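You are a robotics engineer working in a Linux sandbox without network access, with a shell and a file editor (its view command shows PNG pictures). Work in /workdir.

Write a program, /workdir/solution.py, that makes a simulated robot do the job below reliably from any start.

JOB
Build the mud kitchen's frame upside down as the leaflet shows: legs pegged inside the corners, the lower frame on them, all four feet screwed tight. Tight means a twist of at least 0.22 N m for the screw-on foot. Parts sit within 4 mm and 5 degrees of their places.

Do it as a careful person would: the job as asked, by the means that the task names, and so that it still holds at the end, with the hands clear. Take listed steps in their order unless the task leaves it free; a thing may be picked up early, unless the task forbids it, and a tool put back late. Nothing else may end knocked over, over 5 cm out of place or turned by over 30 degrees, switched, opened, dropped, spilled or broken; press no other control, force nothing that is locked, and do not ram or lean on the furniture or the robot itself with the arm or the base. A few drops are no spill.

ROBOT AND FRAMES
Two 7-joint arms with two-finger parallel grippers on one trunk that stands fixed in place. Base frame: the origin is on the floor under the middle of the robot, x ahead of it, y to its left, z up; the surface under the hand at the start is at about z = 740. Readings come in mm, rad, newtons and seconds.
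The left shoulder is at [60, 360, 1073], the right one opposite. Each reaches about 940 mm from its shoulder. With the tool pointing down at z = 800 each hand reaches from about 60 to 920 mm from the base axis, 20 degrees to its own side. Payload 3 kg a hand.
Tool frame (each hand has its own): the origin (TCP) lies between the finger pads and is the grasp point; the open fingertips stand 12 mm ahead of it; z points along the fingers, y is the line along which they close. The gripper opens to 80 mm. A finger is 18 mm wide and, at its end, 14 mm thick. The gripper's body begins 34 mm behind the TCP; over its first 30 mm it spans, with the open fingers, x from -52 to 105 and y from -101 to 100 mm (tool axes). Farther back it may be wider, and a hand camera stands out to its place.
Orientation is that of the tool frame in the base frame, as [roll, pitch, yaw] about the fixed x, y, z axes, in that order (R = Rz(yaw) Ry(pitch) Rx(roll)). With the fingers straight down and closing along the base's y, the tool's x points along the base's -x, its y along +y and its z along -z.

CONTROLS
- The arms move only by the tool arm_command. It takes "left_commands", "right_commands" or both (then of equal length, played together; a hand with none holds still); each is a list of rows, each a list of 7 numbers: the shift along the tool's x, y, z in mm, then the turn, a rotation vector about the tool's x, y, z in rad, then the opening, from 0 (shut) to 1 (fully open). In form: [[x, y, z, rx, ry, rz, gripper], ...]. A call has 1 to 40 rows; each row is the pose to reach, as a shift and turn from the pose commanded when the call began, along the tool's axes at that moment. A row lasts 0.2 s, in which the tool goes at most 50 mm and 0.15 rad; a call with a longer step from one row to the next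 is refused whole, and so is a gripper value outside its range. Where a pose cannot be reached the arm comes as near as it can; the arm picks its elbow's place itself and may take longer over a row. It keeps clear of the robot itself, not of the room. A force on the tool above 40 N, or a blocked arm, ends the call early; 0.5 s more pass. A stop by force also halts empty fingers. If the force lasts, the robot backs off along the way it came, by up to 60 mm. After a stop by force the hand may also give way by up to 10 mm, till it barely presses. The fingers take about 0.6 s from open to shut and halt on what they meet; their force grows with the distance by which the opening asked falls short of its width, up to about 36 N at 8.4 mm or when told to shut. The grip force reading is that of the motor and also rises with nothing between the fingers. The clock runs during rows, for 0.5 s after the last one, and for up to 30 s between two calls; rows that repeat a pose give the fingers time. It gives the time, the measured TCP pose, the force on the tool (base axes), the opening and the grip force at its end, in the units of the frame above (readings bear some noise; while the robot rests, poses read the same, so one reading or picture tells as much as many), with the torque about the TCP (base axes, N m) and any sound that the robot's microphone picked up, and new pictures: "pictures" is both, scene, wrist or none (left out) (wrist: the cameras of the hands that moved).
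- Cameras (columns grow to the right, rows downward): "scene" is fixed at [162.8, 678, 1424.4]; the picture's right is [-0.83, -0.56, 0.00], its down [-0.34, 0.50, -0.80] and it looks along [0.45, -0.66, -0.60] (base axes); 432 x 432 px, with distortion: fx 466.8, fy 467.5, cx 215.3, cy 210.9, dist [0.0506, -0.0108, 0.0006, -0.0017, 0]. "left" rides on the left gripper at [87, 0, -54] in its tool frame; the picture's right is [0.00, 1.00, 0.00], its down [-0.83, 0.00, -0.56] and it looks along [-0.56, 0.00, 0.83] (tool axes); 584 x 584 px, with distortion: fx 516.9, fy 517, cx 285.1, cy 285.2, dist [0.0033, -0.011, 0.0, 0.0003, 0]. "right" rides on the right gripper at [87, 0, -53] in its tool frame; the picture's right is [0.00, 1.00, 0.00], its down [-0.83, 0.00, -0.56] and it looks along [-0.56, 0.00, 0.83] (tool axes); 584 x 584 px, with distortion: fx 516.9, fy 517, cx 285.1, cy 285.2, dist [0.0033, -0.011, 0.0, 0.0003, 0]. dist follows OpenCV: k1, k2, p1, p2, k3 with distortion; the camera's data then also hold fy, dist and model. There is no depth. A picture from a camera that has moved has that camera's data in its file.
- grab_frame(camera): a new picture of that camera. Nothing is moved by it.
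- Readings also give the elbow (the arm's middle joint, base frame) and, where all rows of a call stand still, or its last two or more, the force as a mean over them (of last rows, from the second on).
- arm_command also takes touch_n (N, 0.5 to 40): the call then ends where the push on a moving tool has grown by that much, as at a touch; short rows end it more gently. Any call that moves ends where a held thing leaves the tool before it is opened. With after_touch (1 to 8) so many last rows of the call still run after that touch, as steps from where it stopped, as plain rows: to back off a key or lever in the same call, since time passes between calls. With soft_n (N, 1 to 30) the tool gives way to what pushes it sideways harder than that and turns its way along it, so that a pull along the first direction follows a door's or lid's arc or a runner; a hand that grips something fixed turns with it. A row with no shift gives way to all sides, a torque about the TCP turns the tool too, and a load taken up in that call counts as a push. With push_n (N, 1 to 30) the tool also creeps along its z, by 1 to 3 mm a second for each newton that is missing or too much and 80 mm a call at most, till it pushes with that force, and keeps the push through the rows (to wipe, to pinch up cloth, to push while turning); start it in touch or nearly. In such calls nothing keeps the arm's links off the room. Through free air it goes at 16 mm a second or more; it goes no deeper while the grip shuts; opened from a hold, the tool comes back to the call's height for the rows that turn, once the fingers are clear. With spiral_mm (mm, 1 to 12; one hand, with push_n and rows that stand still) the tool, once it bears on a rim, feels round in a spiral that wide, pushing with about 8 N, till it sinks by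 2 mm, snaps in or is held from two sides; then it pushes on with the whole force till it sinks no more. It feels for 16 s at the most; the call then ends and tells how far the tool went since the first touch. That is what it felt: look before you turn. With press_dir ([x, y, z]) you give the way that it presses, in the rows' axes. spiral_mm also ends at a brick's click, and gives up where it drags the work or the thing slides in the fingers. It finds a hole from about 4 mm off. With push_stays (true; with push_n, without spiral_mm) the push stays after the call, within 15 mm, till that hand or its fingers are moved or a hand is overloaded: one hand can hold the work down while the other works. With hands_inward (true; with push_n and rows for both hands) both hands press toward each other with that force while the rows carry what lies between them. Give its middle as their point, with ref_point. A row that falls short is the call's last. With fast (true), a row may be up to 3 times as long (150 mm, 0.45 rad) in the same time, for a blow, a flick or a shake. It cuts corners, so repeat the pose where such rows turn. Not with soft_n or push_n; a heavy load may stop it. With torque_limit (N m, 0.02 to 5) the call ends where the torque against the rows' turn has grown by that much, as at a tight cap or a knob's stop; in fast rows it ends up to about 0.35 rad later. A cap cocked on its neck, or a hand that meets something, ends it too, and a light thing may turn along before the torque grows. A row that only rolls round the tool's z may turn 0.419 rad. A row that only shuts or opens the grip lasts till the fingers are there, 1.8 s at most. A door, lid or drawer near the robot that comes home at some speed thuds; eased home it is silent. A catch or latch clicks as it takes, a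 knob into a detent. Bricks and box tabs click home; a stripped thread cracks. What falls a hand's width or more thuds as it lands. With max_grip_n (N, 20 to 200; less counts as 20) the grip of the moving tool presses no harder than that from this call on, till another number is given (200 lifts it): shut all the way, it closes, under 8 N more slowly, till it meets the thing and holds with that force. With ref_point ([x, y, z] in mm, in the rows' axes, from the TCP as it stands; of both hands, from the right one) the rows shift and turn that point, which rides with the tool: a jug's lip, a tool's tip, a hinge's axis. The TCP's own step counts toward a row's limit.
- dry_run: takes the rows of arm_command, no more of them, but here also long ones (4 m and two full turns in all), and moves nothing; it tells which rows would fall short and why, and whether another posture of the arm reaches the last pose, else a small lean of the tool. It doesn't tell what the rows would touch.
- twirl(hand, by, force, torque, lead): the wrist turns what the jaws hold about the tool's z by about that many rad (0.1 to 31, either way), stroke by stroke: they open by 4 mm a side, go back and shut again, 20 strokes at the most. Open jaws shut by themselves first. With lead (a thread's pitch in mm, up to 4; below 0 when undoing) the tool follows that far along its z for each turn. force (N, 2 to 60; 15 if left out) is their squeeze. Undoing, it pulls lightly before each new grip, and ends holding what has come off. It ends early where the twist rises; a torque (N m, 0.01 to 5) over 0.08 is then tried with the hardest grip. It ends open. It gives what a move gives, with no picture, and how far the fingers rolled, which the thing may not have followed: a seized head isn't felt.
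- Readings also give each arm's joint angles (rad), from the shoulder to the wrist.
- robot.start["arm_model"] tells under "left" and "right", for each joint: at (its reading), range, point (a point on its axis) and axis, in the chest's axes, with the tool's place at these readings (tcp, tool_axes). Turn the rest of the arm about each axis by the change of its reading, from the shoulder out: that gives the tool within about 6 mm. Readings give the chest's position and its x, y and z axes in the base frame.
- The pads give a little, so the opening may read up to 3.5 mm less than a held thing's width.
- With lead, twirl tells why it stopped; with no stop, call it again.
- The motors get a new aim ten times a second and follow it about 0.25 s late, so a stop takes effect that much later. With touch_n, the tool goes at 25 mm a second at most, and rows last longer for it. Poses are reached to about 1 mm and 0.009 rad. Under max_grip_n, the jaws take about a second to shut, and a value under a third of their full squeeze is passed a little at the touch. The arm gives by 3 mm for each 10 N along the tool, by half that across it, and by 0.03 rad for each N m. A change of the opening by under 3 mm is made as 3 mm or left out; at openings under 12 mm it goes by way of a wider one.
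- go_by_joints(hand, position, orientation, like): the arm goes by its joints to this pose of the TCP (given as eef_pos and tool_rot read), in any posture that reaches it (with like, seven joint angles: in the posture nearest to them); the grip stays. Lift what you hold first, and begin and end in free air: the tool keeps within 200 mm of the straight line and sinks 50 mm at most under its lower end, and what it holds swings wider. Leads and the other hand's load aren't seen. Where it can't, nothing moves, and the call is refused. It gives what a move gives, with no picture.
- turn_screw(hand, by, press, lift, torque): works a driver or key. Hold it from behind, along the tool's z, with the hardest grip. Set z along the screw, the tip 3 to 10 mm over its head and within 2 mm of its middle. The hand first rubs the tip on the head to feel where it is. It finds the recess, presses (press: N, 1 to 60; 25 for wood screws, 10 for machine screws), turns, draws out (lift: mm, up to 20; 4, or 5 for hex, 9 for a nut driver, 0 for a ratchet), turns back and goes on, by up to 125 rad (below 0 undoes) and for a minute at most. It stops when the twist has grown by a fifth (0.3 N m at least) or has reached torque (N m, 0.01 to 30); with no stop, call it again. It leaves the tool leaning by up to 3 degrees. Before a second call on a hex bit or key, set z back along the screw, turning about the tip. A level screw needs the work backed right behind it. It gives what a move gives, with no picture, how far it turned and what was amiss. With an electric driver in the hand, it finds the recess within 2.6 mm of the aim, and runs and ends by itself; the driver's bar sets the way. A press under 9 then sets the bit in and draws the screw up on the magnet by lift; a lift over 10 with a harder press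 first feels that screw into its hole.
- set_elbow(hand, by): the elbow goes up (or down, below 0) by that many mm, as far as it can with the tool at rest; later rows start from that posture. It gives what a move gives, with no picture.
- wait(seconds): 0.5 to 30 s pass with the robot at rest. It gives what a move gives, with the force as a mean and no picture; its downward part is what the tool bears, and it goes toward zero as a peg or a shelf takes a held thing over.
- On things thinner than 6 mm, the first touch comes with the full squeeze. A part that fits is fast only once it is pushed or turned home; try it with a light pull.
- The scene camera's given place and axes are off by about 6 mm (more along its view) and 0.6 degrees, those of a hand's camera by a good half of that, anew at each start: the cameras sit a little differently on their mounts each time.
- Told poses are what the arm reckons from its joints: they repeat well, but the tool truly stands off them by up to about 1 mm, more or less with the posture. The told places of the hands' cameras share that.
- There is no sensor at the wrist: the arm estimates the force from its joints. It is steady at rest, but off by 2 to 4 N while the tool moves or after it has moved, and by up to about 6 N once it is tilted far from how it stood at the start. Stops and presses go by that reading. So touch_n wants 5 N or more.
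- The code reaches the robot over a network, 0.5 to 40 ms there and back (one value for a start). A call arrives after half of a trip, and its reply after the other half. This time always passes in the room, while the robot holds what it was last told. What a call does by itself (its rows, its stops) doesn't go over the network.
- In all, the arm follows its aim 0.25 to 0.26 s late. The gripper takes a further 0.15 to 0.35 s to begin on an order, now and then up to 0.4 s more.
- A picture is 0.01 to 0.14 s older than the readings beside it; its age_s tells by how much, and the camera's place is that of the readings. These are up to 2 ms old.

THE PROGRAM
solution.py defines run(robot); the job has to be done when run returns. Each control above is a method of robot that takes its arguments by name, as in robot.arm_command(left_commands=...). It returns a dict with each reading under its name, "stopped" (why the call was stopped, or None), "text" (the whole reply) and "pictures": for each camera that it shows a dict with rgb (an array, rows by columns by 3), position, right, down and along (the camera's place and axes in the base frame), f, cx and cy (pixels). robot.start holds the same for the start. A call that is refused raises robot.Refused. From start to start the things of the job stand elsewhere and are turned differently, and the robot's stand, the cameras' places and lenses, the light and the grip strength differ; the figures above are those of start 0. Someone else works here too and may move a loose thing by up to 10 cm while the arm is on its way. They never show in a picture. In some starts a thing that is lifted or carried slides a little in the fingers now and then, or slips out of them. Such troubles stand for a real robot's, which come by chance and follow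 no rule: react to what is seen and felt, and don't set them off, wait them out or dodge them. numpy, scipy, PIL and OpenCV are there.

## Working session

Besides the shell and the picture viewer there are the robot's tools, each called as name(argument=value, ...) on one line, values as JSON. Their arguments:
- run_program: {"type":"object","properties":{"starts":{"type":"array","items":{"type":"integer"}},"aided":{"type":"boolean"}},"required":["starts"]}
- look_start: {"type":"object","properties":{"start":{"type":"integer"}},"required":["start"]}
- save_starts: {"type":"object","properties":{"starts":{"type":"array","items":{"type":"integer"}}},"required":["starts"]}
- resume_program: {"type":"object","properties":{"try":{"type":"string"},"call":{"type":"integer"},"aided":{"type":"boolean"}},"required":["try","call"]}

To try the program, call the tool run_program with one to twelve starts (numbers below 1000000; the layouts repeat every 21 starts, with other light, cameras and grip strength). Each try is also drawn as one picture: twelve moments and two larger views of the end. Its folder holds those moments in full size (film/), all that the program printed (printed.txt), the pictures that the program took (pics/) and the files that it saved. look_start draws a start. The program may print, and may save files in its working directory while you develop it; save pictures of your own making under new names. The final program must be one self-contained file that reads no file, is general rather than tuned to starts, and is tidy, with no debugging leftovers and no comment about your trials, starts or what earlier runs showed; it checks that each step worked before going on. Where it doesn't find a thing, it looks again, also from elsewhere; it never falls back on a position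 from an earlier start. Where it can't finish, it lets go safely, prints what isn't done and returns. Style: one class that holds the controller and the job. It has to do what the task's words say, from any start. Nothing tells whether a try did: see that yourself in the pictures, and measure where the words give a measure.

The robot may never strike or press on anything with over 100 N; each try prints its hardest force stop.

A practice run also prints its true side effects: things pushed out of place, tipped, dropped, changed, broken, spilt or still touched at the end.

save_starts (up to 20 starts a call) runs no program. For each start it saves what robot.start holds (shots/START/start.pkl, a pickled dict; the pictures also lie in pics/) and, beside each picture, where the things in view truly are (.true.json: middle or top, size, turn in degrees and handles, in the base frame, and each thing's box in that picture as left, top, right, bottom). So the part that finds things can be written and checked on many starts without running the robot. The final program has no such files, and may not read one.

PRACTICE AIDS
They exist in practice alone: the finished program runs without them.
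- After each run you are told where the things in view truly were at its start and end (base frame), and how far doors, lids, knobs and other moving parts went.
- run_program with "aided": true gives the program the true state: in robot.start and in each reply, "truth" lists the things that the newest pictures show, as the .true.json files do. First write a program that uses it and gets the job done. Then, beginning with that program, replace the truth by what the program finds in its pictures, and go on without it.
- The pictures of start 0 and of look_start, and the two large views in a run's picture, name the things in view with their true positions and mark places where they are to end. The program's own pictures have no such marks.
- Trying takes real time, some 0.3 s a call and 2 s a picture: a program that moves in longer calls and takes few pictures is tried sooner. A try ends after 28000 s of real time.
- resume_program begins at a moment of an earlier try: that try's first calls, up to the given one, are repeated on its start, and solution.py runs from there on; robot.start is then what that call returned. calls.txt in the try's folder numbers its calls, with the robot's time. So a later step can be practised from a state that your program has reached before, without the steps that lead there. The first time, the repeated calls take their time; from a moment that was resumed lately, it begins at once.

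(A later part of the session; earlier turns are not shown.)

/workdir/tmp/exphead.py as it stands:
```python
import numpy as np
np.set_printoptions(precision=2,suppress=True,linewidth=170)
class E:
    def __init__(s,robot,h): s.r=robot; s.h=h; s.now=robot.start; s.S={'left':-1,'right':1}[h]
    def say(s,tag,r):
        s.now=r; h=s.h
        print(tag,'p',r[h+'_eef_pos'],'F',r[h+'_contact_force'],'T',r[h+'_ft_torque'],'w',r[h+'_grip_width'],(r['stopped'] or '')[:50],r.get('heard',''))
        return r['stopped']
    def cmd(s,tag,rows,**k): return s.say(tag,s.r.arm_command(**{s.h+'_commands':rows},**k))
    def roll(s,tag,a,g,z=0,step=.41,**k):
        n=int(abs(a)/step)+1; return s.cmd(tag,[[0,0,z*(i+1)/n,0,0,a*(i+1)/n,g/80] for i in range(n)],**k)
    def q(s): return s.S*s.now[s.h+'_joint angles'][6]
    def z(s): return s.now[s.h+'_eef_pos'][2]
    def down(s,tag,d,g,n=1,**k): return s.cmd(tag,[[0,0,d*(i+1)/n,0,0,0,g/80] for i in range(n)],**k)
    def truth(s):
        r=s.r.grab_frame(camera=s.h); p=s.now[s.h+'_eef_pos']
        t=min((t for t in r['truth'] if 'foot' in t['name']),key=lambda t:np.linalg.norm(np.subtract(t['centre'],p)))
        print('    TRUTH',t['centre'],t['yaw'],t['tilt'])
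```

```bash
cd /workdir; head -30 runs/024_start7/printed.txt
```

```text
    TRUTH [731.0, 124.0, 958.0] -106.0 1
-1.538
open p [731.1, 126.1, 963.3] F [-1.1, -0.7, -1.3] T [0.2, -0.29, -0.18] w 44.6  thud
    TRUTH [629.0, -151.0, 948.0] -79.0 0
down p [731.0, 126.0, 958.0] F [1.1, -0.5, 0.5] T [0.16, 0.25, 0.02] w 44.6  
shut p [731.1, 125.9, 958.0] F [1.2, -0.5, 0.4] T [0.16, 0.27, 0.01] w 6.8  
    TRUTH [629.0, -151.0, 948.0] -79.0 0
roll p [731.5, 126.2, 957.9] F [-0.7, 0.0, -0.6] T [0.35, -0.01, -0.06] w 6.8  
    TRUTH [629.0, -152.0, 948.0] -80.0 0
open p [731.7, 126.1, 958.0] F [-1.1, -0.2, 0.0] T [0.29, -0.04, -0.08] w 44.8  
    TRUTH [629.0, -151.0, 948.0] -79.0 0
back p [731.3, 125.3, 957.2] F [-0.2, 0.0, 0.0] T [0.1, -0.03, -0.21] w 44.8  
shut p [731.5, 125.5, 957.2] F [-0.1, 0.6, -0.3] T [0.01, -0.02, -0.11] w 6.5  
    TRUTH [629.0, -151.0, 948.0] -79.0 0
roll p [731.4, 125.7, 957.3] F [0.5, -1.3, -0.2] T [0.32, -0.12, -0.09] w 6.5  
    TRUTH [628.0, -152.0, 948.0] -79.0 0
open p [731.3, 125.7, 957.3] F [0.3, -2.2, -0.6] T [0.28, -0.09, -0.09] w 44.6  
    TRUTH [628.0, -151.0, 948.0] -79.0 0
back p [731.3, 126.5, 955.9] F [0.1, -0.6, -0.2] T [0.18, -0.15, -0.21] w 44.6  
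shut p [731.2, 126.1, 956.1] F [0.1, -0.5, -0.4] T [0.19, -0.17, -0.12] w 6.2  
    TRUTH [628.0, -151.0, 948.0] -79.0 0
roll p [731.4, 125.9, 956.5] F [0.1, 0.4, -0.5] T [0.19, 0.01, -0.32] w 6.8  
    TRUTH [628.0, -152.0, 948.0] -79.0 0
open p [731.3, 125.9, 956.6] F [-0.7, -0.2, -0.8] T [0.25, -0.01, -0.32] w 44.8  
    TRUTH [628.0, -151.0, 948.0] -79.0 0
back p [731.1, 126.5, 954.4] F [-1.1, 0.5, -0.5] T [0.09, -0.08, 0.04] w 44.8  
shut p [731.1, 126.0, 955.3] F [-0.1, 0.1, 0.6] T [0.12, -0.15, 0.02] w 6.5  
    TRUTH [628.0, -151.0, 948.0] -79.0 0
roll p [731.1, 125.5, 955.8] F [-0.1, 1.1, 0.3] T [-0.05, 0.09, -0.17] w 6.5  
    TRUTH [628.0, -152.0, 948.0] -79.0 0
```

```bash
cd /workdir; cat tmp/exphead.py - > solution.py <<'E'
def run(robot):
    e=E(robot,'left'); e.truth(); print(e.q()); q0=e.q()
    e.roll('back',-1.9-e.q(),0)
    q0=e.q()
    for k in range(6):
        e.down('press',e.z()-960.0,0,2)
        e.roll('roll',.82,0); e.truth()
        e.down('pull',-5,0,3); e.truth()
    e.down('press',e.z()-960.0,0,2)
    e.down('open',0,45); e.truth()
    for k in range(9):
        e.roll('back',q0-e.q(),45,1.05)
        e.down('shut',0,0,max_grip_n=20)
        e.roll('roll',5.2,0,1.0); e.truth()
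        e.down('open',0,45)
    for t in (.3,.5,.8,1.2):
        r=robot.twirl(hand='left',by=6.,lead=1.25,force=20,torque=t); print(t,r['fingers rolled'],r['strokes'],r['clock']); e.say('twirl',r); e.truth()
E
```

```text
(no output)
```

resume_program(try="023_start7", call=740, aided=true)

```text
start 7: the program ran to its end; ended at 1283 s after 88 calls; force stops 0; side effects: none; picture: runs/025_start7/film.png
truly, at the start (base frame, mm): upturned top frame middle [615.0, 69.0, 773.0], turned 11.0 degrees; pine leg middle [568.0, 313.0, 839.0], turned -43.0 degrees; red locking peg middle [393.0, 309.0, 751.0], turned -17.0 degrees; pine leg middle [747.0, -135.0, 839.0], turned -1.0 degrees; red locking peg middle [550.0, -214.0, 751.0], turned -19.0 degrees; pine leg middle [611.0, -162.0, 839.0], turned -148.0 degrees; red locking peg middle [437.0, -254.0, 751.0], turned 11.0 degrees; pine leg middle [655.0, 292.0, 839.0], turned 3.0 degrees; red locking peg middle [441.0, 294.0, 751.0], turned -21.0 degrees; long lower rail middle [608.0, 566.0, 749.0], turned 1.0 degrees; short lower rail middle [516.0, 449.0, 749.0], turned 0.0 degrees; long lower rail middle [580.0, -485.0, 749.0], turned 29.0 degrees; short lower rail middle [588.0, -343.0, 749.0], turned 9.0 degrees; screw-on foot middle [788.0, 309.0, 750.0], turned 62.0 degrees; screw-on foot middle [851.0, -178.0, 750.0], turned 90.0 degrees; screw-on foot middle [459.0, -142.0, 750.0], turned 77.0 degrees
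truly, at the end (base frame, mm): upturned top frame middle [600.0, 39.0, 773.0], turned 69.0 degrees; pine leg middle [570.0, 211.0, 850.0], turned 70.0 degrees; red locking peg middle [576.0, 226.0, 780.0], turned 150.0 degrees; pine leg middle [631.0, -131.0, 850.0], turned 68.0 degrees; red locking peg middle [624.0, -148.0, 780.0], turned 151.0 degrees; pine leg middle [465.0, -68.0, 850.0], turned -111.0 degrees; red locking peg middle [459.0, -87.0, 780.0], turned 152.0 degrees; pine leg middle [736.0, 147.0, 850.0], turned -111.0 degrees; red locking peg middle [742.0, 164.0, 780.0], turned 150.0 degrees; long lower rail middle [517.0, 72.0, 929.0], turned -111.0 degrees; short lower rail middle [653.0, 180.0, 929.0], turned -22.0 degrees; long lower rail middle [683.0, 8.0, 929.0], turned 70.0 degrees; short lower rail middle [548.0, -99.0, 929.0], turned -21.0 degrees; screw-on foot middle [736.0, 147.0, 948.0], turned 179.0 degrees; screw-on foot middle [631.0, -131.0, 948.0], turned -70.0 degrees; screw-on foot middle [482.0, -210.0, 750.0], turned 64.0 degrees
 F [0.3, 0.2, -1.5] T [0.15, -0.01, -0.14] w 44.6  
shut p [731.7, 125.9, 954.6] F [-0.3, 2.8, -0.4] T [-0.1, -0.13, -0.13] w 32.7  
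roll p [731.7, 126.3, 953.8] F [1.2, 1.8, 0.3] T [0.53, -0.24, -0.02] w 32.7  
    TRUTH [731.0, 126.0, 950.0] -55.0 1
open p [730.7, 125.7, 954.0] F [-1.6, 1.2, -0.4] T [0.1, -0.22, -0.18] w 44.8  
back p [731.1, 126.0, 951.8] F [-1.3, 2.1, -1.7] T [-0.1, -0.32, -0.1] w 44.8  
shut p [731.1, 126.0, 952.4] F [0.3, 0.5, -0.6] T [-0.01, 0.07, -0.13] w 33.5  
roll p [732.1, 126.6, 951.8] F [1.1, 3.0, -1.0] T [0.32, -0.23, 0.01] w 33.2  
    TRUTH [732.0, 127.0, 949.0] 7.0 1
open p [731.2, 125.9, 951.3] F [0.4, -0.3, 0.9] T [0.3, -0.08, 0.03] w 45.1  
back p [731.3, 125.8, 950.6] F [-1.0, -0.1, 1.5] T [0.38, -0.11, -0.1] w 45.1  
shut p [731.7, 125.8, 950.9] F [-0.8, -0.6, 2.6] T [0.4, -0.18, -0.2] w 33.8  
roll p [730.6, 123.6, 950.5] F [0.4, -4.9, 1.5] T [0.29, -0.02, 0.16] w 33.5  
    TRUTH [729.0, 125.0, 948.0] -156.0 0
open p [730.7, 123.5, 950.4] F [-1.1, -1.8, -0.4] T [0.42, -0.1, -0.06] w 44.6  
back p [731.5, 126.1, 950.4] F [-1.0, 2.9, 4.3] T [0.21, -0.07, -0.32] w 44.8  
shut p [730.7, 124.9, 950.4] F [-2.2, -0.5, 5.6] T [0.28, 0.11, -0.15] w 34.0  
roll p [731.8, 123.7, 950.5] F [2.0, -0.5, 6.3] T [0.03, 0.03, 0.0] w 33.8  
    TRUTH [729.0, 125.0, 948.0] -179.0 0
open p [731.8, 123.4, 950.6] F [0.1, 2.1, 0.3] T [0.03, -0.05, -0.26] w 44.8  
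back p [732.0, 129.5, 950.0] F [0.0, 6.5, 7.0] T [0.19, 0.01, -0.12] w 44.8  
shut p [732.2, 126.8, 950.3] F [1.5, 1.6, 6.9] T [0.12, 0.21, 0.02] w 33.5  
roll p [729.1, 122.5, 950.4] F [-1.7, -2.0, -0.6] T [0.23, -0.17, 0.02] w 0.0 stopped in row 9 (left hand): the held thing left  
    TRUTH [736.0, 147.0, 948.0] 179.0 0
open p [729.3, 122.6, 950.5] F [-0.4, -0.9, 0.2] T [0.23, -0.12, -0.06] w 45.1  
0.3 0.0 0 1276.8
twirl p [729.2, 122.5, 950.5] F [-0.3, -0.7, 0.2] T [0.2, -0.11, -0.08] w 0.0 the jaws are shut, and hold nothing 
    TRUTH [736.0, 147.0, 948.0] 179.0 0
0.5 0.0 0 1278.9
twirl p [729.2, 122.5, 950.5] F [-0.3, -0.7, 0.2] T [0.2, -0.11, -0.08] w 0.0 the jaws are shut, and hold nothing 
    TRUTH [736.0, 147.0, 948.0] 179.0 0
0.8 0.0 0 1281.0
twirl p [729.2, 122.5, 950.5] F [-0.4, -0.8, 0.3] T [0.21, -0.12, -0.08] w 0.0 the jaws are shut, and hold nothing 
    TRUTH [736.0, 147.0, 948.0] 179.0 0
1.2 0.0 0 1283.1
twirl p [729.2, 122.5, 950.5] F [-0.4, -0.8, 0.2] T [0.21, -0.11, -0.08] w 0.0 the jaws are shut, and hold nothing 
    TRUTH [736.0, 147.0, 948.0] 179.0 0
```

```bash
cd /workdir; cat runs/025_start7/printed.txt | cut -c1-150
```

```text
    TRUTH [731.0, 124.0, 958.0] -106.0 1
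-1.538
back p [730.9, 126.3, 963.1] F [0.0, 1.3, -1.7] T [0.04, -0.06, -0.02] w 32.7  
press p [731.4, 126.3, 960.8] F [-1.3, 1.3, 3.0] T [-0.04, -0.19, 0.12] w 32.4  
roll p [731.3, 126.7, 960.6] F [1.4, 0.7, 2.6] T [0.19, -0.22, -0.04] w 32.4  
    TRUTH [730.0, 125.0, 956.0] -132.0 1
pull p [730.9, 126.2, 962.9] F [0.3, 1.9, -7.8] T [0.24, -0.14, -0.16] w 32.4  
    TRUTH [730.0, 125.0, 958.0] -132.0 1
press p [731.3, 126.1, 962.2] F [-0.2, 1.7, -3.7] T [0.23, -0.08, -0.18] w 32.4  
roll p [731.2, 126.4, 961.5] F [-0.8, 0.1, -2.7] T [0.57, 0.14, -0.11] w 32.4  
    TRUTH [729.0, 126.0, 956.0] -179.0 1
pull p [731.7, 125.8, 963.2] F [0.3, 0.1, -10.7] T [0.22, -0.15, -0.07] w 32.4  
    TRUTH [730.0, 125.0, 958.0] -179.0 1
press p [731.9, 126.1, 962.9] F [0.4, 0.9, -7.2] T [0.2, 0.12, -0.11] w 32.4  
roll p [731.5, 125.9, 962.7] F [-0.2, 0.2, -3.8] T [0.46, -0.29, -0.12] w 32.4  
    TRUTH [730.0, 126.0, 958.0] 134.0 1
pull p [731.3, 125.7, 965.1] F [-2.2, 0.9, -11.5] T [0.2, -0.31, -0.1] w 32.4  
    TRUTH [730.0, 126.0, 960.0] 134.0 1
press p [731.8, 125.9, 962.9] F [-1.4, 0.4, -4.8] T [0.19, -0.1, -0.04] w 32.4  
roll p [731.3, 125.2, 962.4] F [1.1, -1.7, -5.2] T [0.06, -0.17, -0.17] w 32.4  
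    TRUTH [731.0, 127.0, 958.0] 87.0 0
pull p [731.3, 125.6, 964.5] F [-1.6, 0.4, -11.5] T [0.29, -0.18, -0.27] w 32.4  
    TRUTH [731.0, 127.0, 960.0] 87.0 0
press p [731.5, 125.9, 962.7] F [-1.6, -0.3, -8.1] T [0.05, -0.36, -0.03] w 32.4  
roll p [731.1, 125.8, 962.5] F [-1.1, -0.2, -8.3] T [0.23, -0.02, -0.09] w 32.4  
    TRUTH [732.0, 127.0, 957.0] 40.0 0
pull p [731.1, 125.8, 965.7] F [-2.7, -1.7, -12.9] T [0.34, -0.23, -0.08] w 32.4  
    TRUTH [732.0, 127.0, 961.0] 40.0 0
press p [731.8, 126.3, 962.3] F [-0.1, 0.0, -7.8] T [0.27, -0.18, -0.11] w 32.4  
roll p [731.6, 127.0, 962.2] F [-0.1, 1.3, -5.9] T [0.52, -0.04, -0.02] w 32.4  
    TRUTH [733.0, 127.0, 957.0] -7.0 0
pull p [731.3, 125.8, 964.8] F [0.1, -0.9, -12.8] T [0.47, -0.06, -0.16] w 32.4  
    TRUTH [733.0, 126.0, 960.0] -7.0 0
press p [731.8, 126.1, 962.6] F [0.5, -0.4, -7.0] T [0.42, 0.07, -0.08] w 32.4  
open p [732.1, 126.2, 962.3] F [0.2, -0.9, -0.3] T [0.24, -0.09, -0.18] w 44.6  
    TRUTH [734.0, 128.0, 955.0] -6.0 0
back p [731.3, 125.5, 962.7] F [1.4, -0.1, -1.0] T [0.11, 0.19, -0.24] w 44.6  
shut p [731.7, 126.5, 962.7] F [-0.6, 0.4, -0.9] T [0.13, -0.14, -0.1] w 33.2  
roll p [731.8, 126.4, 962.2] F [0.3, 0.5, -2.2] T [0.24, -0.34, -0.1] w 33.2  
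    TRUTH [730.0, 127.0, 954.0] 56.0 1
open p [731.2, 126.1, 962.2] F [-0.4, 1.8, -1.1] T [0.01, -0.11, 0.01] w 45.1  
back p [731.2, 125.3, 960.7] F [0.1, 1.3, -1.1] T [0.06, -0.08, -0.21] w 45.1  
shut p [731.7, 125.6, 960.7] F [-0.3, 0.3, -0.6] T [0.13, -0.27, -0.15] w 32.9  
roll p [731.8, 126.4, 959.6] F [0.7, 3.9, 1.6] T [0.32, -0.06, 0.08] w 32.9  
    TRUTH [731.0, 126.0, 953.0] 118.0 1
open p [731.0, 125.5, 959.7] F [-1.7, 0.8, -0.3] T [0.08, -0.23, -0.15] w 45.1  
back p [731.4, 126.9, 958.0] F [-0.6, 0.8, -1.1] T [0.03, -0.11, -0.02] w 45.1  
shut p [731.4, 126.0, 958.1] F [0.9, 0.6, -1.1] T [0.14, -0.03, 0.0] w 32.7  
roll p [731.7, 126.4, 957.1] F [1.0, 2.3, -0.5] T [0.56, -0.38, 0.0] w 32.7  
    TRUTH [731.0, 127.0, 952.0] -179.0 1
open p [731.4, 125.8, 957.5] F [-0.6, 1.4, -1.2] T [0.14, -0.2, -0.26] w 44.6  
back p [731.0, 126.2, 956.2] F [0.1, 0.6, -0.5] T [0.14, -0.14, -0.05] w 44.6  
shut p [731.3, 126.4, 956.3] F [0.5, 0.0, -0.5] T [0.15, -0.07, -0.06] w 33.5  
roll p [731.7, 126.3, 955.5] F [1.6, 1.2, -1.2] T [0.4, 0.02, 0.01] w 33.5  
    TRUTH [730.0, 127.0, 951.0] -117.0 1
open p [731.0, 125.7, 955.7] F [-0.1, -0.5, -0.6] T [0.17, -0.16, -0.04] w 44.6  
back p [730.9, 125.6, 955.0] F [0.3, 0.2, -1.5] T [0.15, -0.01, -0.14] w 44.6  
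shut p [731.7, 125.9, 954.6] F [-0.3, 2.8, -0.4] T [-0.1, -0.13, -0.13] w 32.7  
roll p [731.7, 126.3, 953.8] F [1.2, 1.8, 0.3] T [0.53, -0.24, -0.02] w 32.7  
    TRUTH [731.0, 126.0, 950.0] -55.0 1
open p [730.7, 125.7, 954.0] F [-1.6, 1.2, -0.4] T [0.1, -0.22, -0.18] w 44.8  
back p [731.1, 126.0, 951.8] F [-1.3, 2.1, -1.7] T [-0.1, -0.32, -0.1] w 44.8  
shut p [731.1, 126.0, 952.4] F [0.3, 0.5, -0.6] T [-0.01, 0.07, -0.13] w 33.5  
roll p [732.1, 126.6, 951.8] F [1.1, 3.0, -1.0] T [0.32, -0.23, 0.01] w 33.2  
    TRUTH [732.0, 127.0, 949.0] 7.0 1
open p [731.2, 125.9, 951.3] F [0.4, -0.3, 0.9] T [0.3, -0.08, 0.03] w 45.1  
back p [731.3, 125.8, 950.6] F [-1.0, -0.1, 1.5] T [0.38, -0.11, -0.1] w 45.1  
shut p [731.7, 125.8, 950.9] F [-0.8, -0.6, 2.6] T [0.4, -0.18, -0.2] w 33.8  
roll p [730.6, 123.6, 950.5] F [0.4, -4.9, 1.5] T [0.29, -0.02, 0.16] w 33.5  
    TRUTH [729.0, 125.0, 948.0] -156.0 0
open p [730.7, 123.5, 950.4] F [-1.1, -1.8, -0.4] T [0.42, -0.1, -0.06] w 44.6  
back p [731.5, 126.1, 950.4] F [-1.0, 2.9, 4.3] T [0.21, -0.07, -0.32] w 44.8  
shut p [730.7, 124.9, 950.4] F [-2.2, -0.5, 5.6] T [0.28, 0.11, -0.15] w 34.0  
roll p [731.8, 123.7, 950.5] F [2.0, -0.5, 6.3] T [0.03, 0.03, 0.0] w 33.8  
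    TRUTH [729.0, 125.0, 948.0] -179.0 0
open p [731.8, 123.4, 950.6] F [0.1, 2.1, 0.3] T [0.03, -0.05, -0.26] w 44.8  
back p [732.0, 129.5, 950.0] F [0.0, 6.5, 7.0] T [0.19, 0.01, -0.12] w 44.8  
shut p [732.2, 126.8, 950.3] F [1.5, 1.6, 6.9] T [0.12, 0.21, 0.02] w 33.5  
roll p [729.1, 122.5, 950.4] F [-1.7, -2.0, -0.6] T [0.23, -0.17, 0.02] w 0.0 stopped in row 9 (left hand): the held thing left  
    TRUTH [736.0, 147.0, 948.0] 179.0 0
open p [729.3, 122.6, 950.5] F [-0.4, -0.9, 0.2] T [0.23, -0.12, -0.06] w 45.1  
0.3 0.0 0 1276.8
twirl p [729.2, 122.5, 950.5] F [-0.3, -0.7, 0.2] T [0.2, -0.11, -0.08] w 0.0 the jaws are shut, and hold nothing 
    TRUTH [736.0, 147.0, 948.0] 179.0 0
0.5 0.0 0 1278.9
twirl p [729.2, 122.5, 950.5] F [-0.3, -0.7, 0.2] T [0.2, -0.11, -0.08] w 0.0 the jaws are shut, and hold nothing 
    TRUTH [736.0, 147.0, 948.0] 179.0 0
0.8 0.0 0 1281.0
twirl p [729.2, 122.5, 950.5] F [-0.4, -0.8, 0.3] T [0.21, -0.12, -0.08] w 0.0 the jaws are shut, and hold nothing 
    TRUTH [736.0, 147.0, 948.0] 179.0 0
1.2 0.0 0 1283.1
twirl p [729.2, 122.5, 950.5] F [-0.4, -0.8, 0.2] T [0.21, -0.11, -0.08] w 0.0 the jaws are shut, and hold nothing 
    TRUTH [736.0, 147.0, 948.0] 179.0 0
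```

```bash
cd /workdir; cat tmp/exphead.py - > solution.py <<'E'
def run(robot):
    e=E(robot,'left')
    e.roll('back',-1.9-e.q(),0)
    q0=e.q()
    e.down('press',e.z()-960.0,0,2)
    e.roll('roll',5.3,0,1.05); e.truth()
    e.down('pull',-5,0,3); e.truth()
    e.down('back',4.5,0,2)
    e.down('open',0,45); e.truth()
    for k in range(6):
        e.roll('back',q0-e.q(),45,0)
        e.down('shut',0,0,max_grip_n=20)
        e.roll('roll',5.3,0,1.05); 
        e.down('open',0,45)
    e.truth()
    for t in (.15,.22,.3,.38,.5,.65,.8,1.2,2):
        e.down('shut',0,0,max_grip_n=200)
        r=robot.twirl(hand='left',by=6.,lead=1.25,force=20,torque=t); print(t,r['fingers rolled'],r['strokes'],r['clock'],r['stopped']); e.say('twirl',r); e.truth()
E
```

```text
(no output)
```

resume_program(try="023_start7", call=740, aided=true)

```text
start 7: the program ran to its end; ended at 1376 s after 61 calls; force stops 0; side effects: fr foot0 is still touched; picture: runs/026_start7/film.png
truly, at the start (base frame, mm): upturned top frame middle [615.0, 69.0, 773.0], turned 11.0 degrees; pine leg middle [568.0, 313.0, 839.0], turned -43.0 degrees; red locking peg middle [393.0, 309.0, 751.0], turned -17.0 degrees; pine leg middle [747.0, -135.0, 839.0], turned -1.0 degrees; red locking peg middle [550.0, -214.0, 751.0], turned -19.0 degrees; pine leg middle [611.0, -162.0, 839.0], turned -148.0 degrees; red locking peg middle [437.0, -254.0, 751.0], turned 11.0 degrees; pine leg middle [655.0, 292.0, 839.0], turned 3.0 degrees; red locking peg middle [441.0, 294.0, 751.0], turned -21.0 degrees; long lower rail middle [608.0, 566.0, 749.0], turned 1.0 degrees; short lower rail middle [516.0, 449.0, 749.0], turned 0.0 degrees; long lower rail middle [580.0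, -485.0, 749.0], turned 29.0 degrees; short lower rail middle [588.0, -343.0, 749.0], turned 9.0 degrees; screw-on foot middle [788.0, 309.0, 750.0], turned 62.0 degrees; screw-on foot middle [851.0, -178.0, 750.0], turned 90.0 degrees; screw-on foot middle [459.0, -142.0, 750.0], turned 77.0 degrees
truly, at the end (base frame, mm): upturned top frame middle [612.0, 14.0, 773.0], turned 66.0 degrees; pine leg middle [592.0, 185.0, 849.0], turned 66.0 degrees; red locking peg middle [599.0, 202.0, 780.0], turned 148.0 degrees; pine leg middle [632.0, -158.0, 850.0], turned 64.0 degrees; red locking peg middle [625.0, -174.0, 780.0], turned 148.0 degrees; pine leg middle [471.0, -86.0, 849.0], turned -114.0 degrees; red locking peg middle [463.0, -103.0, 780.0], turned 148.0 degrees; pine leg middle [754.0, 113.0, 850.0], turned -115.0 degrees; red locking peg middle [761.0, 131.0, 780.0], turned 148.0 degrees; long lower rail middle [530.0, 50.0, 929.0], turned -114.0 degrees; short lower rail middle [673.0, 149.0, 929.0], turned -24.0 degrees; long lower rail middle [693.0, -23.0, 929.0], turned 66.0 degrees; short lower rail middle [552.0, -122.0, 929.0], turned -24.0 degrees; screw-on foot middle [754.0, 113.0, 948.0], turned -159.0 degrees; screw-on foot middle [632.0, -158.0, 948.0], turned -83.0 degrees; screw-on foot middle [482.0, -210.0, 750.0], turned 64.0 degrees
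torque asked fo 
    TRUTH [733.0, 125.0, 948.0] -144.0 0
shut p [732.8, 124.7, 952.7] F [-0.6, 0.2, -0.4] T [0.01, -0.09, -0.12] w 32.4  
0.22 0.035 2 1269.2 the twist at the wrist rose to the torque asked for
twirl p [732.9, 125.1, 952.7] F [1.0, -0.4, -0.2] T [0.21, -0.02, -0.13] w 51.0 the twist at the wrist rose to the torque asked fo 
    TRUTH [733.0, 125.0, 948.0] -143.0 0
shut p [732.9, 125.1, 952.7] F [1.0, -0.5, -0.1] T [0.22, -0.03, -0.15] w 32.7  
0.3 0.035 2 1282.3 the twist at the wrist rose to the torque asked for
twirl p [732.9, 125.5, 952.5] F [-1.3, 0.4, 0.0] T [0.12, -0.2, -0.19] w 51.0 the twist at the wrist rose to the torque asked fo 
    TRUTH [733.0, 125.0, 948.0] -147.0 0
shut p [732.9, 125.5, 952.5] F [-1.4, 0.5, 0.0] T [0.11, -0.22, -0.18] w 32.9  
0.38 0.017 2 1295.9 the twist at the wrist rose to the torque asked for
twirl p [732.9, 125.6, 952.4] F [-1.7, 2.0, -1.0] T [-0.12, -0.28, -0.17] w 50.5 the twist at the wrist rose to the torque asked fo 
    TRUTH [733.0, 125.0, 948.0] -143.0 0
shut p [732.7, 126.0, 952.1] F [-2.1, 2.1, -1.1] T [-0.11, -0.3, -0.18] w 33.5  
0.5 2.182 5 1333.0 the twist at the wrist rose to the torque asked for
twirl p [733.1, 123.5, 952.2] F [0.0, 0.1, -0.6] T [0.17, -0.05, -0.23] w 51.6 the twist at the wrist rose to the torque asked fo 
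    TRUTH [732.0, 125.0, 948.0] -151.0 0
shut p [733.0, 123.5, 952.2] F [-0.3, 0.1, -0.7] T [0.21, -0.08, -0.23] w 32.4  
0.65 3.211 3 1367.6 the grip shut on nothing
twirl p [732.1, 126.2, 951.8] F [-2.1, -0.2, -1.6] T [0.34, -0.14, -0.01] w 0.0 the grip shut on nothing 
    TRUTH [754.0, 113.0, 948.0] -159.0 0
shut p [732.0, 126.2, 951.8] F [-2.1, -0.1, -1.6] T [0.33, -0.13, -0.01] w 0.0  
0.8 0.0 0 1370.5 the jaws are shut, and hold nothing
twirl p [732.1, 126.2, 951.8] F [-2.2, -0.1, -1.7] T [0.34, -0.15, -0.02] w 0.0 the jaws are shut, and hold nothing 
    TRUTH [754.0, 113.0, 948.0] -159.0 0
shut p [732.0, 126.2, 951.8] F [-2.2, -0.1, -1.6] T [0.33, -0.14, -0.02] w 0.0  
1.2 0.0 0 1373.3 the jaws are shut, and hold nothing
twirl p [732.0, 126.2, 951.8] F [-2.0, -0.1, -1.7] T [0.32, -0.13, 0.0] w 0.0 the jaws are shut, and hold nothing 
    TRUTH [754.0, 113.0, 948.0] -159.0 0
shut p [732.0, 126.2, 951.8] F [-2.1, -0.1, -1.6] T [0.32, -0.15, -0.01] w 0.0  
2 0.0 0 1376.1 the jaws are shut, and hold nothing
twirl p [732.0, 126.2, 951.8] F [-2.1, -0.1, -1.7] T [0.32, -0.13, 0.0] w 0.0 the jaws are shut, and hold nothing 
    TRUTH [754.0, 113.0, 948.0] -159.0 0
```

```bash
cd /workdir; cat runs/026_start7/printed.txt | cut -c1-170 | grep -v -E "^(shut|open|back)"
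```

```text
press p [731.9, 126.2, 961.2] F [-0.3, 2.2, 3.0] T [-0.03, -0.13, 0.04] w 32.4  
roll p [731.5, 126.6, 960.0] F [1.0, 1.7, 1.9] T [0.18, -0.26, -0.12] w 32.4  
    TRUTH [733.0, 126.0, 955.0] -28.0 0
pull p [731.0, 126.0, 961.9] F [-1.0, -0.1, -4.0] T [0.28, -0.18, -0.04] w 32.4  
    TRUTH [733.0, 126.0, 957.0] -28.0 0
    TRUTH [732.0, 123.0, 955.0] -27.0 1
roll p [731.4, 126.2, 958.3] F [-0.8, 0.7, 0.5] T [0.07, -0.03, -0.11] w 32.7  
roll p [731.7, 125.8, 956.7] F [-0.7, -1.0, -0.4] T [0.25, -0.12, -0.04] w 32.7  
roll p [731.5, 125.7, 956.1] F [-1.2, 0.3, -0.7] T [0.1, -0.13, 0.0] w 33.5  
roll p [731.3, 126.3, 954.7] F [1.5, -1.4, -1.0] T [0.05, -0.15, -0.02] w 33.2  
roll p [731.3, 125.9, 953.6] F [-1.7, -2.1, -1.5] T [0.24, -0.24, -0.11] w 32.7  
roll p [731.5, 125.7, 952.7] F [-1.7, -2.3, 1.4] T [0.41, -0.17, 0.07] w 32.7  
    TRUTH [732.0, 125.0, 949.0] -49.0 0
0.15 1.536 3 1255.3 the twist at the wrist rose to the torque asked for
twirl p [732.8, 124.7, 952.7] F [-0.7, 0.3, -0.6] T [0.01, -0.11, -0.14] w 50.8 the twist at the wrist rose to the torque asked fo 
    TRUTH [733.0, 125.0, 948.0] -144.0 0
0.22 0.035 2 1269.2 the twist at the wrist rose to the torque asked for
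twirl p [732.9, 125.1, 952.7] F [1.0, -0.4, -0.2] T [0.21, -0.02, -0.13] w 51.0 the twist at the wrist rose to the torque asked fo 
    TRUTH [733.0, 125.0, 948.0] -143.0 0
0.3 0.035 2 1282.3 the twist at the wrist rose to the torque asked for
twirl p [732.9, 125.5, 952.5] F [-1.3, 0.4, 0.0] T [0.12, -0.2, -0.19] w 51.0 the twist at the wrist rose to the torque asked fo 
    TRUTH [733.0, 125.0, 948.0] -147.0 0
0.38 0.017 2 1295.9 the twist at the wrist rose to the torque asked for
twirl p [732.9, 125.6, 952.4] F [-1.7, 2.0, -1.0] T [-0.12, -0.28, -0.17] w 50.5 the twist at the wrist rose to the torque asked fo 
    TRUTH [733.0, 125.0, 948.0] -143.0 0
0.5 2.182 5 1333.0 the twist at the wrist rose to the torque asked for
twirl p [733.1, 123.5, 952.2] F [0.0, 0.1, -0.6] T [0.17, -0.05, -0.23] w 51.6 the twist at the wrist rose to the torque asked fo 
    TRUTH [732.0, 125.0, 948.0] -151.0 0
0.65 3.211 3 1367.6 the grip shut on nothing
twirl p [732.1, 126.2, 951.8] F [-2.1, -0.2, -1.6] T [0.34, -0.14, -0.01] w 0.0 the grip shut on nothing 
    TRUTH [754.0, 113.0, 948.0] -159.0 0
0.8 0.0 0 1370.5 the jaws are shut, and hold nothing
twirl p [732.1, 126.2, 951.8] F [-2.2, -0.1, -1.7] T [0.34, -0.15, -0.02] w 0.0 the jaws are shut, and hold nothing 
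    TRUTH [754.0, 113.0, 948.0] -159.0 0
1.2 0.0 0 1373.3 the jaws are shut, and hold nothing
twirl p [732.0, 126.2, 951.8] F [-2.0, -0.1, -1.7] T [0.32, -0.13, 0.0] w 0.0 the jaws are shut, and hold nothing 
    TRUTH [754.0, 113.0, 948.0] -159.0 0
2 0.0 0 1376.1 the jaws are shut, and hold nothing
twirl p [732.0, 126.2, 951.8] F [-2.1, -0.1, -1.7] T [0.32, -0.13, 0.0] w 0.0 the jaws are shut, and hold nothing 
    TRUTH [754.0, 113.0, 948.0] -159.0 0
```

```bash
cd /workdir; cat tmp/exphead.py - > solution.py <<'E'
def run(robot):
    e=E(robot,'left')
    def yaws():
        r=robot.grab_frame(camera='left'); p=e.now['left_eef_pos']
        f=min((t for t in r['truth'] if 'foot' in t['name']),key=lambda t:np.linalg.norm(np.subtract(t['centre'],p)))
        l=min((t for t in r['truth'] if 'leg' in t['name']),key=lambda t:np.linalg.norm(np.subtract(t['centre'],p)))
        print('     YAW foot',f['yaw'],'leg',l['yaw'],l['centre'],'rel',f['yaw']-l['yaw'],'tool %.1f'%np.degrees(e.now['left_tool_rot'][2]))
    e.roll('back',-1.9-e.q(),0)
    q0=e.q()
    e.down('press',e.z()-960.0,0,2)
    e.roll('roll',5.3,0,1.05)
    e.down('open',0,45)
    for k in range(6):
        e.roll('back',q0-e.q(),45,0)
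        e.down('shut',0,0,max_grip_n=20)
        e.roll('roll',5.3,0,1.05); 
        e.down('open',0,45)
    e.roll('back',q0-e.q(),45,0)
    e.down('shut',0,0,max_grip_n=200); yaws()
    r=robot.twirl(hand='left',by=6.,lead=1.25,force=20,torque=.38); print(r['fingers rolled'],r['strokes'],r['clock'],r['stopped']); e.say('twirl',r); yaws()
    e.down('shut',0,0,max_grip_n=200); yaws()
    for k in range(16):
        e.roll('step',.04,0); 
        if k%2: yaws()
    for k in range(24):
        e.roll('undo',-.04,0); 
        if k%2: yaws()
    e.roll('undo',-.6,0); yaws()
    for k in range(30):
        e.roll('redo',.06,0); 
        if k%2: yaws()
E
```

```text
(no output)
```

resume_program(try="023_start7", call=740, aided=true)

```text
start 7: the program ran to its end; ended at 1306 s after 142 calls; force stops 0; side effects: fr foot0 is still touched; picture: runs/027_start7/film.png
truly, at the start (base frame, mm): upturned top frame middle [615.0, 69.0, 773.0], turned 11.0 degrees; pine leg middle [568.0, 313.0, 839.0], turned -43.0 degrees; red locking peg middle [393.0, 309.0, 751.0], turned -17.0 degrees; pine leg middle [747.0, -135.0, 839.0], turned -1.0 degrees; red locking peg middle [550.0, -214.0, 751.0], turned -19.0 degrees; pine leg middle [611.0, -162.0, 839.0], turned -148.0 degrees; red locking peg middle [437.0, -254.0, 751.0], turned 11.0 degrees; pine leg middle [655.0, 292.0, 839.0], turned 3.0 degrees; red locking peg middle [441.0, 294.0, 751.0], turned -21.0 degrees; long lower rail middle [608.0, 566.0, 749.0], turned 1.0 degrees; short lower rail middle [516.0, 449.0, 749.0], turned 0.0 degrees; long lower rail middle [580.0, -485.0, 749.0], turned 29.0 degrees; short lower rail middle [588.0, -343.0, 749.0], turned 9.0 degrees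; screw-on foot middle [788.0, 309.0, 750.0], turned 62.0 degrees; screw-on foot middle [851.0, -178.0, 750.0], turned 90.0 degrees; screw-on foot middle [459.0, -142.0, 750.0], turned 77.0 degrees
truly, at the end (base frame, mm): upturned top frame middle [597.0, 17.0, 773.0], turned 69.0 degrees; pine leg middle [567.0, 186.0, 849.0], turned 69.0 degrees; red locking peg middle [573.0, 204.0, 780.0], turned 151.0 degrees; pine leg middle [627.0, -154.0, 850.0], turned 68.0 degrees; red locking peg middle [621.0, -170.0, 780.0], turned 151.0 degrees; pine leg middle [462.0, -91.0, 849.0], turned -111.0 degrees; red locking peg middle [455.0, -109.0, 780.0], turned 151.0 degrees; pine leg middle [733.0, 124.0, 850.0], turned -113.0 degrees; red locking peg middle [739.0, 141.0, 780.0], turned 149.0 degrees; long lower rail middle [514.0, 47.0, 929.0], turned -111.0 degrees; short lower rail middle [649.0, 155.0, 929.0], turned -21.0 degrees; long lower rail middle [679.0, -15.0, 929.0], turned 69.0 degrees; short lower rail middle [544.0, -123.0, 929.0], turned -21.0 degrees; screw-on foot middle [733.0, 124.0, 948.0], turned -153.0 degrees; screw-on foot middle [627.0, -154.0, 948.0], turned -80.0 degrees; screw-on foot middle [482.0, -210.0, 750.0], turned 64.0 degrees
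, 2.1, 4.2] T [0.2, -0.02, 0.02] w 32.4  
redo p [732.8, 123.9, 951.7] F [3.4, 1.0, 2.4] T [0.23, 0.08, 0.12] w 32.4  
     YAW foot -108.0 leg -113.0 [732.0, 124.0, 850.0] rel 5.0 tool 133.8
redo p [732.9, 123.9, 951.7] F [3.7, -0.1, 3.3] T [0.34, 0.12, 0.2] w 32.4  
redo p [732.7, 123.8, 951.6] F [3.4, 0.9, 3.1] T [0.14, -0.01, 0.05] w 32.4  
     YAW foot -115.0 leg -113.0 [732.0, 124.0, 850.0] rel -2.0 tool 126.9
redo p [732.6, 123.6, 951.6] F [3.6, 1.8, 0.8] T [0.19, 0.05, -0.08] w 32.4  
redo p [732.6, 123.6, 951.6] F [2.2, -0.1, 1.5] T [0.43, -0.32, -0.05] w 32.4  
     YAW foot -122.0 leg -112.0 [732.0, 124.0, 850.0] rel -10.0 tool 119.7
redo p [732.6, 123.6, 951.6] F [2.1, 0.1, 0.7] T [0.44, -0.49, 0.02] w 32.4  
redo p [732.6, 123.5, 951.6] F [2.5, 2.2, 1.0] T [0.3, -0.4, -0.16] w 32.4  
     YAW foot -129.0 leg -112.0 [732.0, 124.0, 850.0] rel -17.0 tool 113.1
redo p [732.6, 123.5, 951.6] F [2.4, 2.3, 1.1] T [0.29, -0.44, 0.03] w 32.4  
redo p [732.7, 123.4, 951.5] F [2.3, 1.9, 0.1] T [0.11, -0.43, -0.07] w 32.4  
     YAW foot -136.0 leg -112.0 [732.0, 124.0, 850.0] rel -24.0 tool 106.0
redo p [732.6, 123.4, 951.5] F [2.7, -0.6, -0.7] T [0.68, -0.54, 0.04] w 32.4  
redo p [732.6, 123.3, 951.5] F [3.8, 1.7, 1.2] T [0.18, -0.17, 0.0] w 32.4  
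     YAW foot -143.0 leg -112.0 [732.0, 124.0, 849.0] rel -31.0 tool 99.3
redo p [732.6, 123.4, 951.6] F [3.5, 1.4, 1.3] T [0.18, 0.03, 0.32] w 32.4  
redo p [732.5, 124.0, 951.5] F [4.7, 1.3, 0.5] T [0.06, 0.09, 0.19] w 32.4  
     YAW foot -147.0 leg -113.0 [732.0, 124.0, 850.0] rel -34.0 tool 93.0
redo p [732.5, 124.3, 951.8] F [1.6, 2.7, 1.4] T [-0.09, -0.11, 0.51] w 32.7  
redo p [732.6, 123.9, 951.8] F [2.1, 0.9, 1.2] T [0.25, -0.29, 0.53] w 32.7  
     YAW foot -151.0 leg -113.0 [733.0, 124.0, 850.0] rel -38.0 tool 86.5
redo p [732.8, 124.7, 951.7] F [1.4, 2.5, 0.6] T [0.29, -0.12, 0.61] w 32.9  
redo p [732.6, 124.0, 951.7] F [3.1, 2.7, 0.0] T [0.09, -0.07, 0.56] w 33.2  
     YAW foot -152.0 leg -113.0 [733.0, 124.0, 850.0] rel -39.0 tool 79.4
redo p [732.2, 123.7, 951.8] F [3.8, 0.1, 0.5] T [0.34, -0.13, 0.55] w 33.5  
redo p [732.2, 123.8, 951.7] F [2.5, 0.0, 0.8] T [0.27, -0.2, 0.31] w 33.5  
     YAW foot -153.0 leg -113.0 [732.0, 124.0, 850.0] rel -40.0 tool 72.3
redo p [732.4, 123.0, 951.5] F [-4.6, -1.8, 0.1] T [0.24, -0.27, 0.31] w 33.2  
redo p [732.6, 123.8, 951.4] F [-1.5, -1.6, -0.1] T [0.04, -0.26, 0.17] w 33.2  
     YAW foot -153.0 leg -113.0 [733.0, 124.0, 850.0] rel -40.0 tool 65.3
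```

```bash
cd /workdir; cat runs/027_start7/printed.txt | grep -v -E "^(open|back|roll)" | tail -118 | sed -E 's/p \[[^]]*\] //; s/T \[[^,]*,[^,]*, /Tz /' | cut -c1-100 | paste - - - | tr -s ' '
```

```text
shut F [0.1, 0.1, -1.3] Tz -0.09] w 33.5 	shut F [-0.3, 1.9, -0.2] Tz -0.14] w 33.2 	shut F [0.6, -0.1, -0.1] Tz 0.0] w 32.7 
shut F [-0.1, 0.1, -0.8] Tz -0.07] w 33.2 	shut F [0.1, 0.9, 0.3] Tz -0.13] w 33.5 	 YAW foot -44.0 leg -112.0 [732.0, 124.0, 850.0] rel 68.0 tool -91.4
2.496 3 1248.3 the twist at the wrist rose to the torque asked for	twirl F [0.7, 0.8, -0.7] Tz 0.01] w 51.6 the twist at the wrist rose to the torque asked fo 	 YAW foot -130.0 leg -112.0 [732.0, 124.0, 850.0] rel -18.0 tool 115.1
shut F [0.8, 0.8, -0.8] Tz 0.0] w 32.7 	 YAW foot -130.0 leg -112.0 [732.0, 124.0, 850.0] rel -18.0 tool 115.1	step F [1.5, -0.3, 0.9] Tz 0.47] w 32.7 
step F [0.8, 0.2, 0.7] Tz 0.4] w 32.7 	 YAW foot -134.0 leg -113.0 [732.0, 124.0, 850.0] rel -21.0 tool 111.3	step F [1.0, 0.7, -1.5] Tz 0.28] w 32.7 
step F [-1.3, -1.9, -1.0] Tz 0.3] w 32.4 	 YAW foot -135.0 leg -113.0 [732.0, 124.0, 849.0] rel -22.0 tool 106.8	step F [-0.8, 0.4, -0.5] Tz 0.4] w 32.7 
step F [-0.6, 0.3, -1.4] Tz 0.47] w 32.7 	 YAW foot -137.0 leg -113.0 [733.0, 124.0, 849.0] rel -24.0 tool 102.6	step F [1.3, 0.1, -0.9] Tz 0.66] w 32.7 
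step F [-0.6, 0.8, 1.5] Tz 0.52] w 32.7 	 YAW foot -139.0 leg -113.0 [733.0, 124.0, 849.0] rel -26.0 tool 97.9	step F [-1.5, 2.5, 1.0] Tz 0.53] w 32.9 
step F [-0.1, 0.4, 0.1] Tz 0.55] w 32.9 	 YAW foot -140.0 leg -113.0 [733.0, 124.0, 850.0] rel -27.0 tool 93.4	step F [0.1, -1.3, 1.3] Tz 0.49] w 33.2 
step F [0.9, 1.3, -1.0] Tz 0.51] w 33.2 	 YAW foot -141.0 leg -113.0 [733.0, 124.0, 849.0] rel -28.0 tool 88.7	step F [1.1, 2.1, -1.0] Tz 0.33] w 33.5 
step F [-0.7, 1.1, -1.7] Tz 0.31] w 33.5 	 YAW foot -141.0 leg -113.0 [733.0, 124.0, 850.0] rel -28.0 tool 83.9	step F [-0.3, 1.3, -0.3] Tz 0.37] w 33.5 
step F [-0.9, 1.4, -0.5] Tz 0.3] w 33.2 	 YAW foot -141.0 leg -113.0 [733.0, 124.0, 849.0] rel -28.0 tool 79.2	undo F [-0.9, 1.7, -1.0] Tz -0.75] w 33.2 
undo F [-1.7, 1.6, -0.7] Tz -0.6] w 33.5 	 YAW foot -141.0 leg -113.0 [732.0, 124.0, 850.0] rel -28.0 tool 82.0	undo F [-0.1, 0.8, -0.5] Tz -0.56] w 33.5 
undo F [-1.0, 0.5, 0.1] Tz -0.55] w 33.5 	 YAW foot -140.0 leg -113.0 [732.0, 124.0, 850.0] rel -27.0 tool 86.9	undo F [0.1, 1.4, 0.4] Tz -0.55] w 33.2 
undo F [-1.0, -0.2, -1.6] Tz -0.35] w 33.2 	 YAW foot -140.0 leg -113.0 [732.0, 124.0, 850.0] rel -27.0 tool 91.6	undo F [-1.6, 0.2, -0.7] Tz -0.31] w 32.9 
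undo F [-1.2, -1.0, 0.0] Tz -0.61] w 32.9 	 YAW foot -140.0 leg -113.0 [732.0, 124.0, 850.0] rel -27.0 tool 96.1	undo F [0.2, -0.8, -0.4] Tz -0.48] w 32.7 
undo F [1.1, 0.0, -1.4] Tz -0.67] w 32.4 	 YAW foot -140.0 leg -113.0 [732.0, 124.0, 850.0] rel -27.0 tool 100.5	undo F [-1.5, 0.5, -0.6] Tz -0.8] w 32.4 
undo F [0.6, 0.0, -1.4] Tz -0.68] w 32.4 	 YAW foot -137.0 leg -113.0 [732.0, 124.0, 850.0] rel -24.0 tool 104.7	undo F [0.3, -0.8, 0.6] Tz -0.62] w 32.4 
undo F [-0.2, 0.5, -0.4] Tz -0.64] w 32.4 	 YAW foot -133.0 leg -113.0 [732.0, 124.0, 850.0] rel -20.0 tool 109.5	undo F [-0.7, 2.1, 1.9] Tz -0.46] w 32.4 
undo F [-0.8, -0.4, 0.5] Tz -0.65] w 32.4 	 YAW foot -128.0 leg -112.0 [732.0, 124.0, 850.0] rel -16.0 tool 114.5	undo F [-0.6, 0.2, 1.2] Tz -0.48] w 32.4 
undo F [0.1, 0.7, -0.3] Tz -0.31] w 32.4 	 YAW foot -123.0 leg -112.0 [732.0, 124.0, 850.0] rel -11.0 tool 119.0	undo F [-0.3, 0.8, -0.8] Tz -0.42] w 32.4 
undo F [-1.9, 0.7, -1.7] Tz -0.37] w 32.4 	 YAW foot -119.0 leg -112.0 [732.0, 124.0, 850.0] rel -7.0 tool 123.3	undo F [-1.0, 0.0, 0.5] Tz -0.44] w 32.4 
undo F [-0.5, 1.8, 0.7] Tz -0.38] w 32.4 	 YAW foot -114.0 leg -111.0 [732.0, 125.0, 850.0] rel -3.0 tool 128.2	undo F [1.0, 0.8, -1.3] Tz -0.27] w 32.4 
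undo F [0.8, 2.0, 0.8] Tz -0.25] w 32.4 	 YAW foot -109.0 leg -111.0 [732.0, 124.0, 850.0] rel 2.0 tool 133.1	undo F [2.6, 2.6, 1.2] Tz -0.16] w 32.4 
 YAW foot -74.0 leg -110.0 [732.0, 124.0, 850.0] rel 36.0 tool 167.9	redo F [1.7, 4.9, 1.5] Tz 0.0] w 32.4 	redo F [2.4, 4.4, 1.3] Tz -0.09] w 32.4 
 YAW foot -81.0 leg -112.0 [732.0, 124.0, 850.0] rel 31.0 tool 161.2	redo F [2.6, 2.1, -0.5] Tz 0.08] w 32.4 	redo F [0.4, 1.5, 2.7] Tz 0.08] w 32.4 
 YAW foot -88.0 leg -112.0 [732.0, 124.0, 850.0] rel 24.0 tool 154.3	redo F [0.0, 0.5, 2.9] Tz 0.08] w 32.4 	redo F [1.1, 1.0, 2.8] Tz 0.11] w 32.4 
 YAW foot -95.0 leg -112.0 [732.0, 124.0, 850.0] rel 17.0 tool 147.3	redo F [2.5, 1.3, 2.7] Tz 0.03] w 32.4 	redo F [3.8, 1.8, 2.8] Tz 0.02] w 32.4 
 YAW foot -101.0 leg -113.0 [732.0, 124.0, 850.0] rel 12.0 tool 140.9	redo F [2.9, 2.1, 4.2] Tz 0.02] w 32.4 	redo F [3.4, 1.0, 2.4] Tz 0.12] w 32.4 
 YAW foot -108.0 leg -113.0 [732.0, 124.0, 850.0] rel 5.0 tool 133.8	redo F [3.7, -0.1, 3.3] Tz 0.2] w 32.4 	redo F [3.4, 0.9, 3.1] Tz 0.05] w 32.4 
 YAW foot -115.0 leg -113.0 [732.0, 124.0, 850.0] rel -2.0 tool 126.9	redo F [3.6, 1.8, 0.8] Tz -0.08] w 32.4 	redo F [2.2, -0.1, 1.5] Tz -0.05] w 32.4 
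 YAW foot -122.0 leg -112.0 [732.0, 124.0, 850.0] rel -10.0 tool 119.7	redo F [2.1, 0.1, 0.7] Tz 0.02] w 32.4 	redo F [2.5, 2.2, 1.0] Tz -0.16] w 32.4 
 YAW foot -129.0 leg -112.0 [732.0, 124.0, 850.0] rel -17.0 tool 113.1	redo F [2.4, 2.3, 1.1] Tz 0.03] w 32.4 	redo F [2.3, 1.9, 0.1] Tz -0.07] w 32.4 
 YAW foot -136.0 leg -112.0 [732.0, 124.0, 850.0] rel -24.0 tool 106.0	redo F [2.7, -0.6, -0.7] Tz 0.04] w 32.4 	redo F [3.8, 1.7, 1.2] Tz 0.0] w 32.4 
 YAW foot -143.0 leg -112.0 [732.0, 124.0, 849.0] rel -31.0 tool 99.3	redo F [3.5, 1.4, 1.3] Tz 0.32] w 32.4 	redo F [4.7, 1.3, 0.5] Tz 0.19] w 32.4 
 YAW foot -147.0 leg -113.0 [732.0, 124.0, 850.0] rel -34.0 tool 93.0	redo F [1.6, 2.7, 1.4] Tz 0.51] w 32.7 	redo F [2.1, 0.9, 1.2] Tz 0.53] w 32.7 
 YAW foot -151.0 leg -113.0 [733.0, 124.0, 850.0] rel -38.0 tool 86.5	redo F [1.4, 2.5, 0.6] Tz 0.61] w 32.9 	redo F [3.1, 2.7, 0.0] Tz 0.56] w 33.2 
 YAW foot -152.0 leg -113.0 [733.0, 124.0, 850.0] rel -39.0 tool 79.4	redo F [3.8, 0.1, 0.5] Tz 0.55] w 33.5 	redo F [2.5, 0.0, 0.8] Tz 0.31] w 33.5 
 YAW foot -153.0 leg -113.0 [732.0, 124.0, 850.0] rel -40.0 tool 72.3	redo F [-4.6, -1.8, 0.1] Tz 0.31] w 33.2 	redo F [-1.5, -1.6, -0.1] Tz 0.17] w 33.2 
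 YAW foot -153.0 leg -113.0 [733.0, 124.0, 850.0] rel -40.0 tool 65.3		
```

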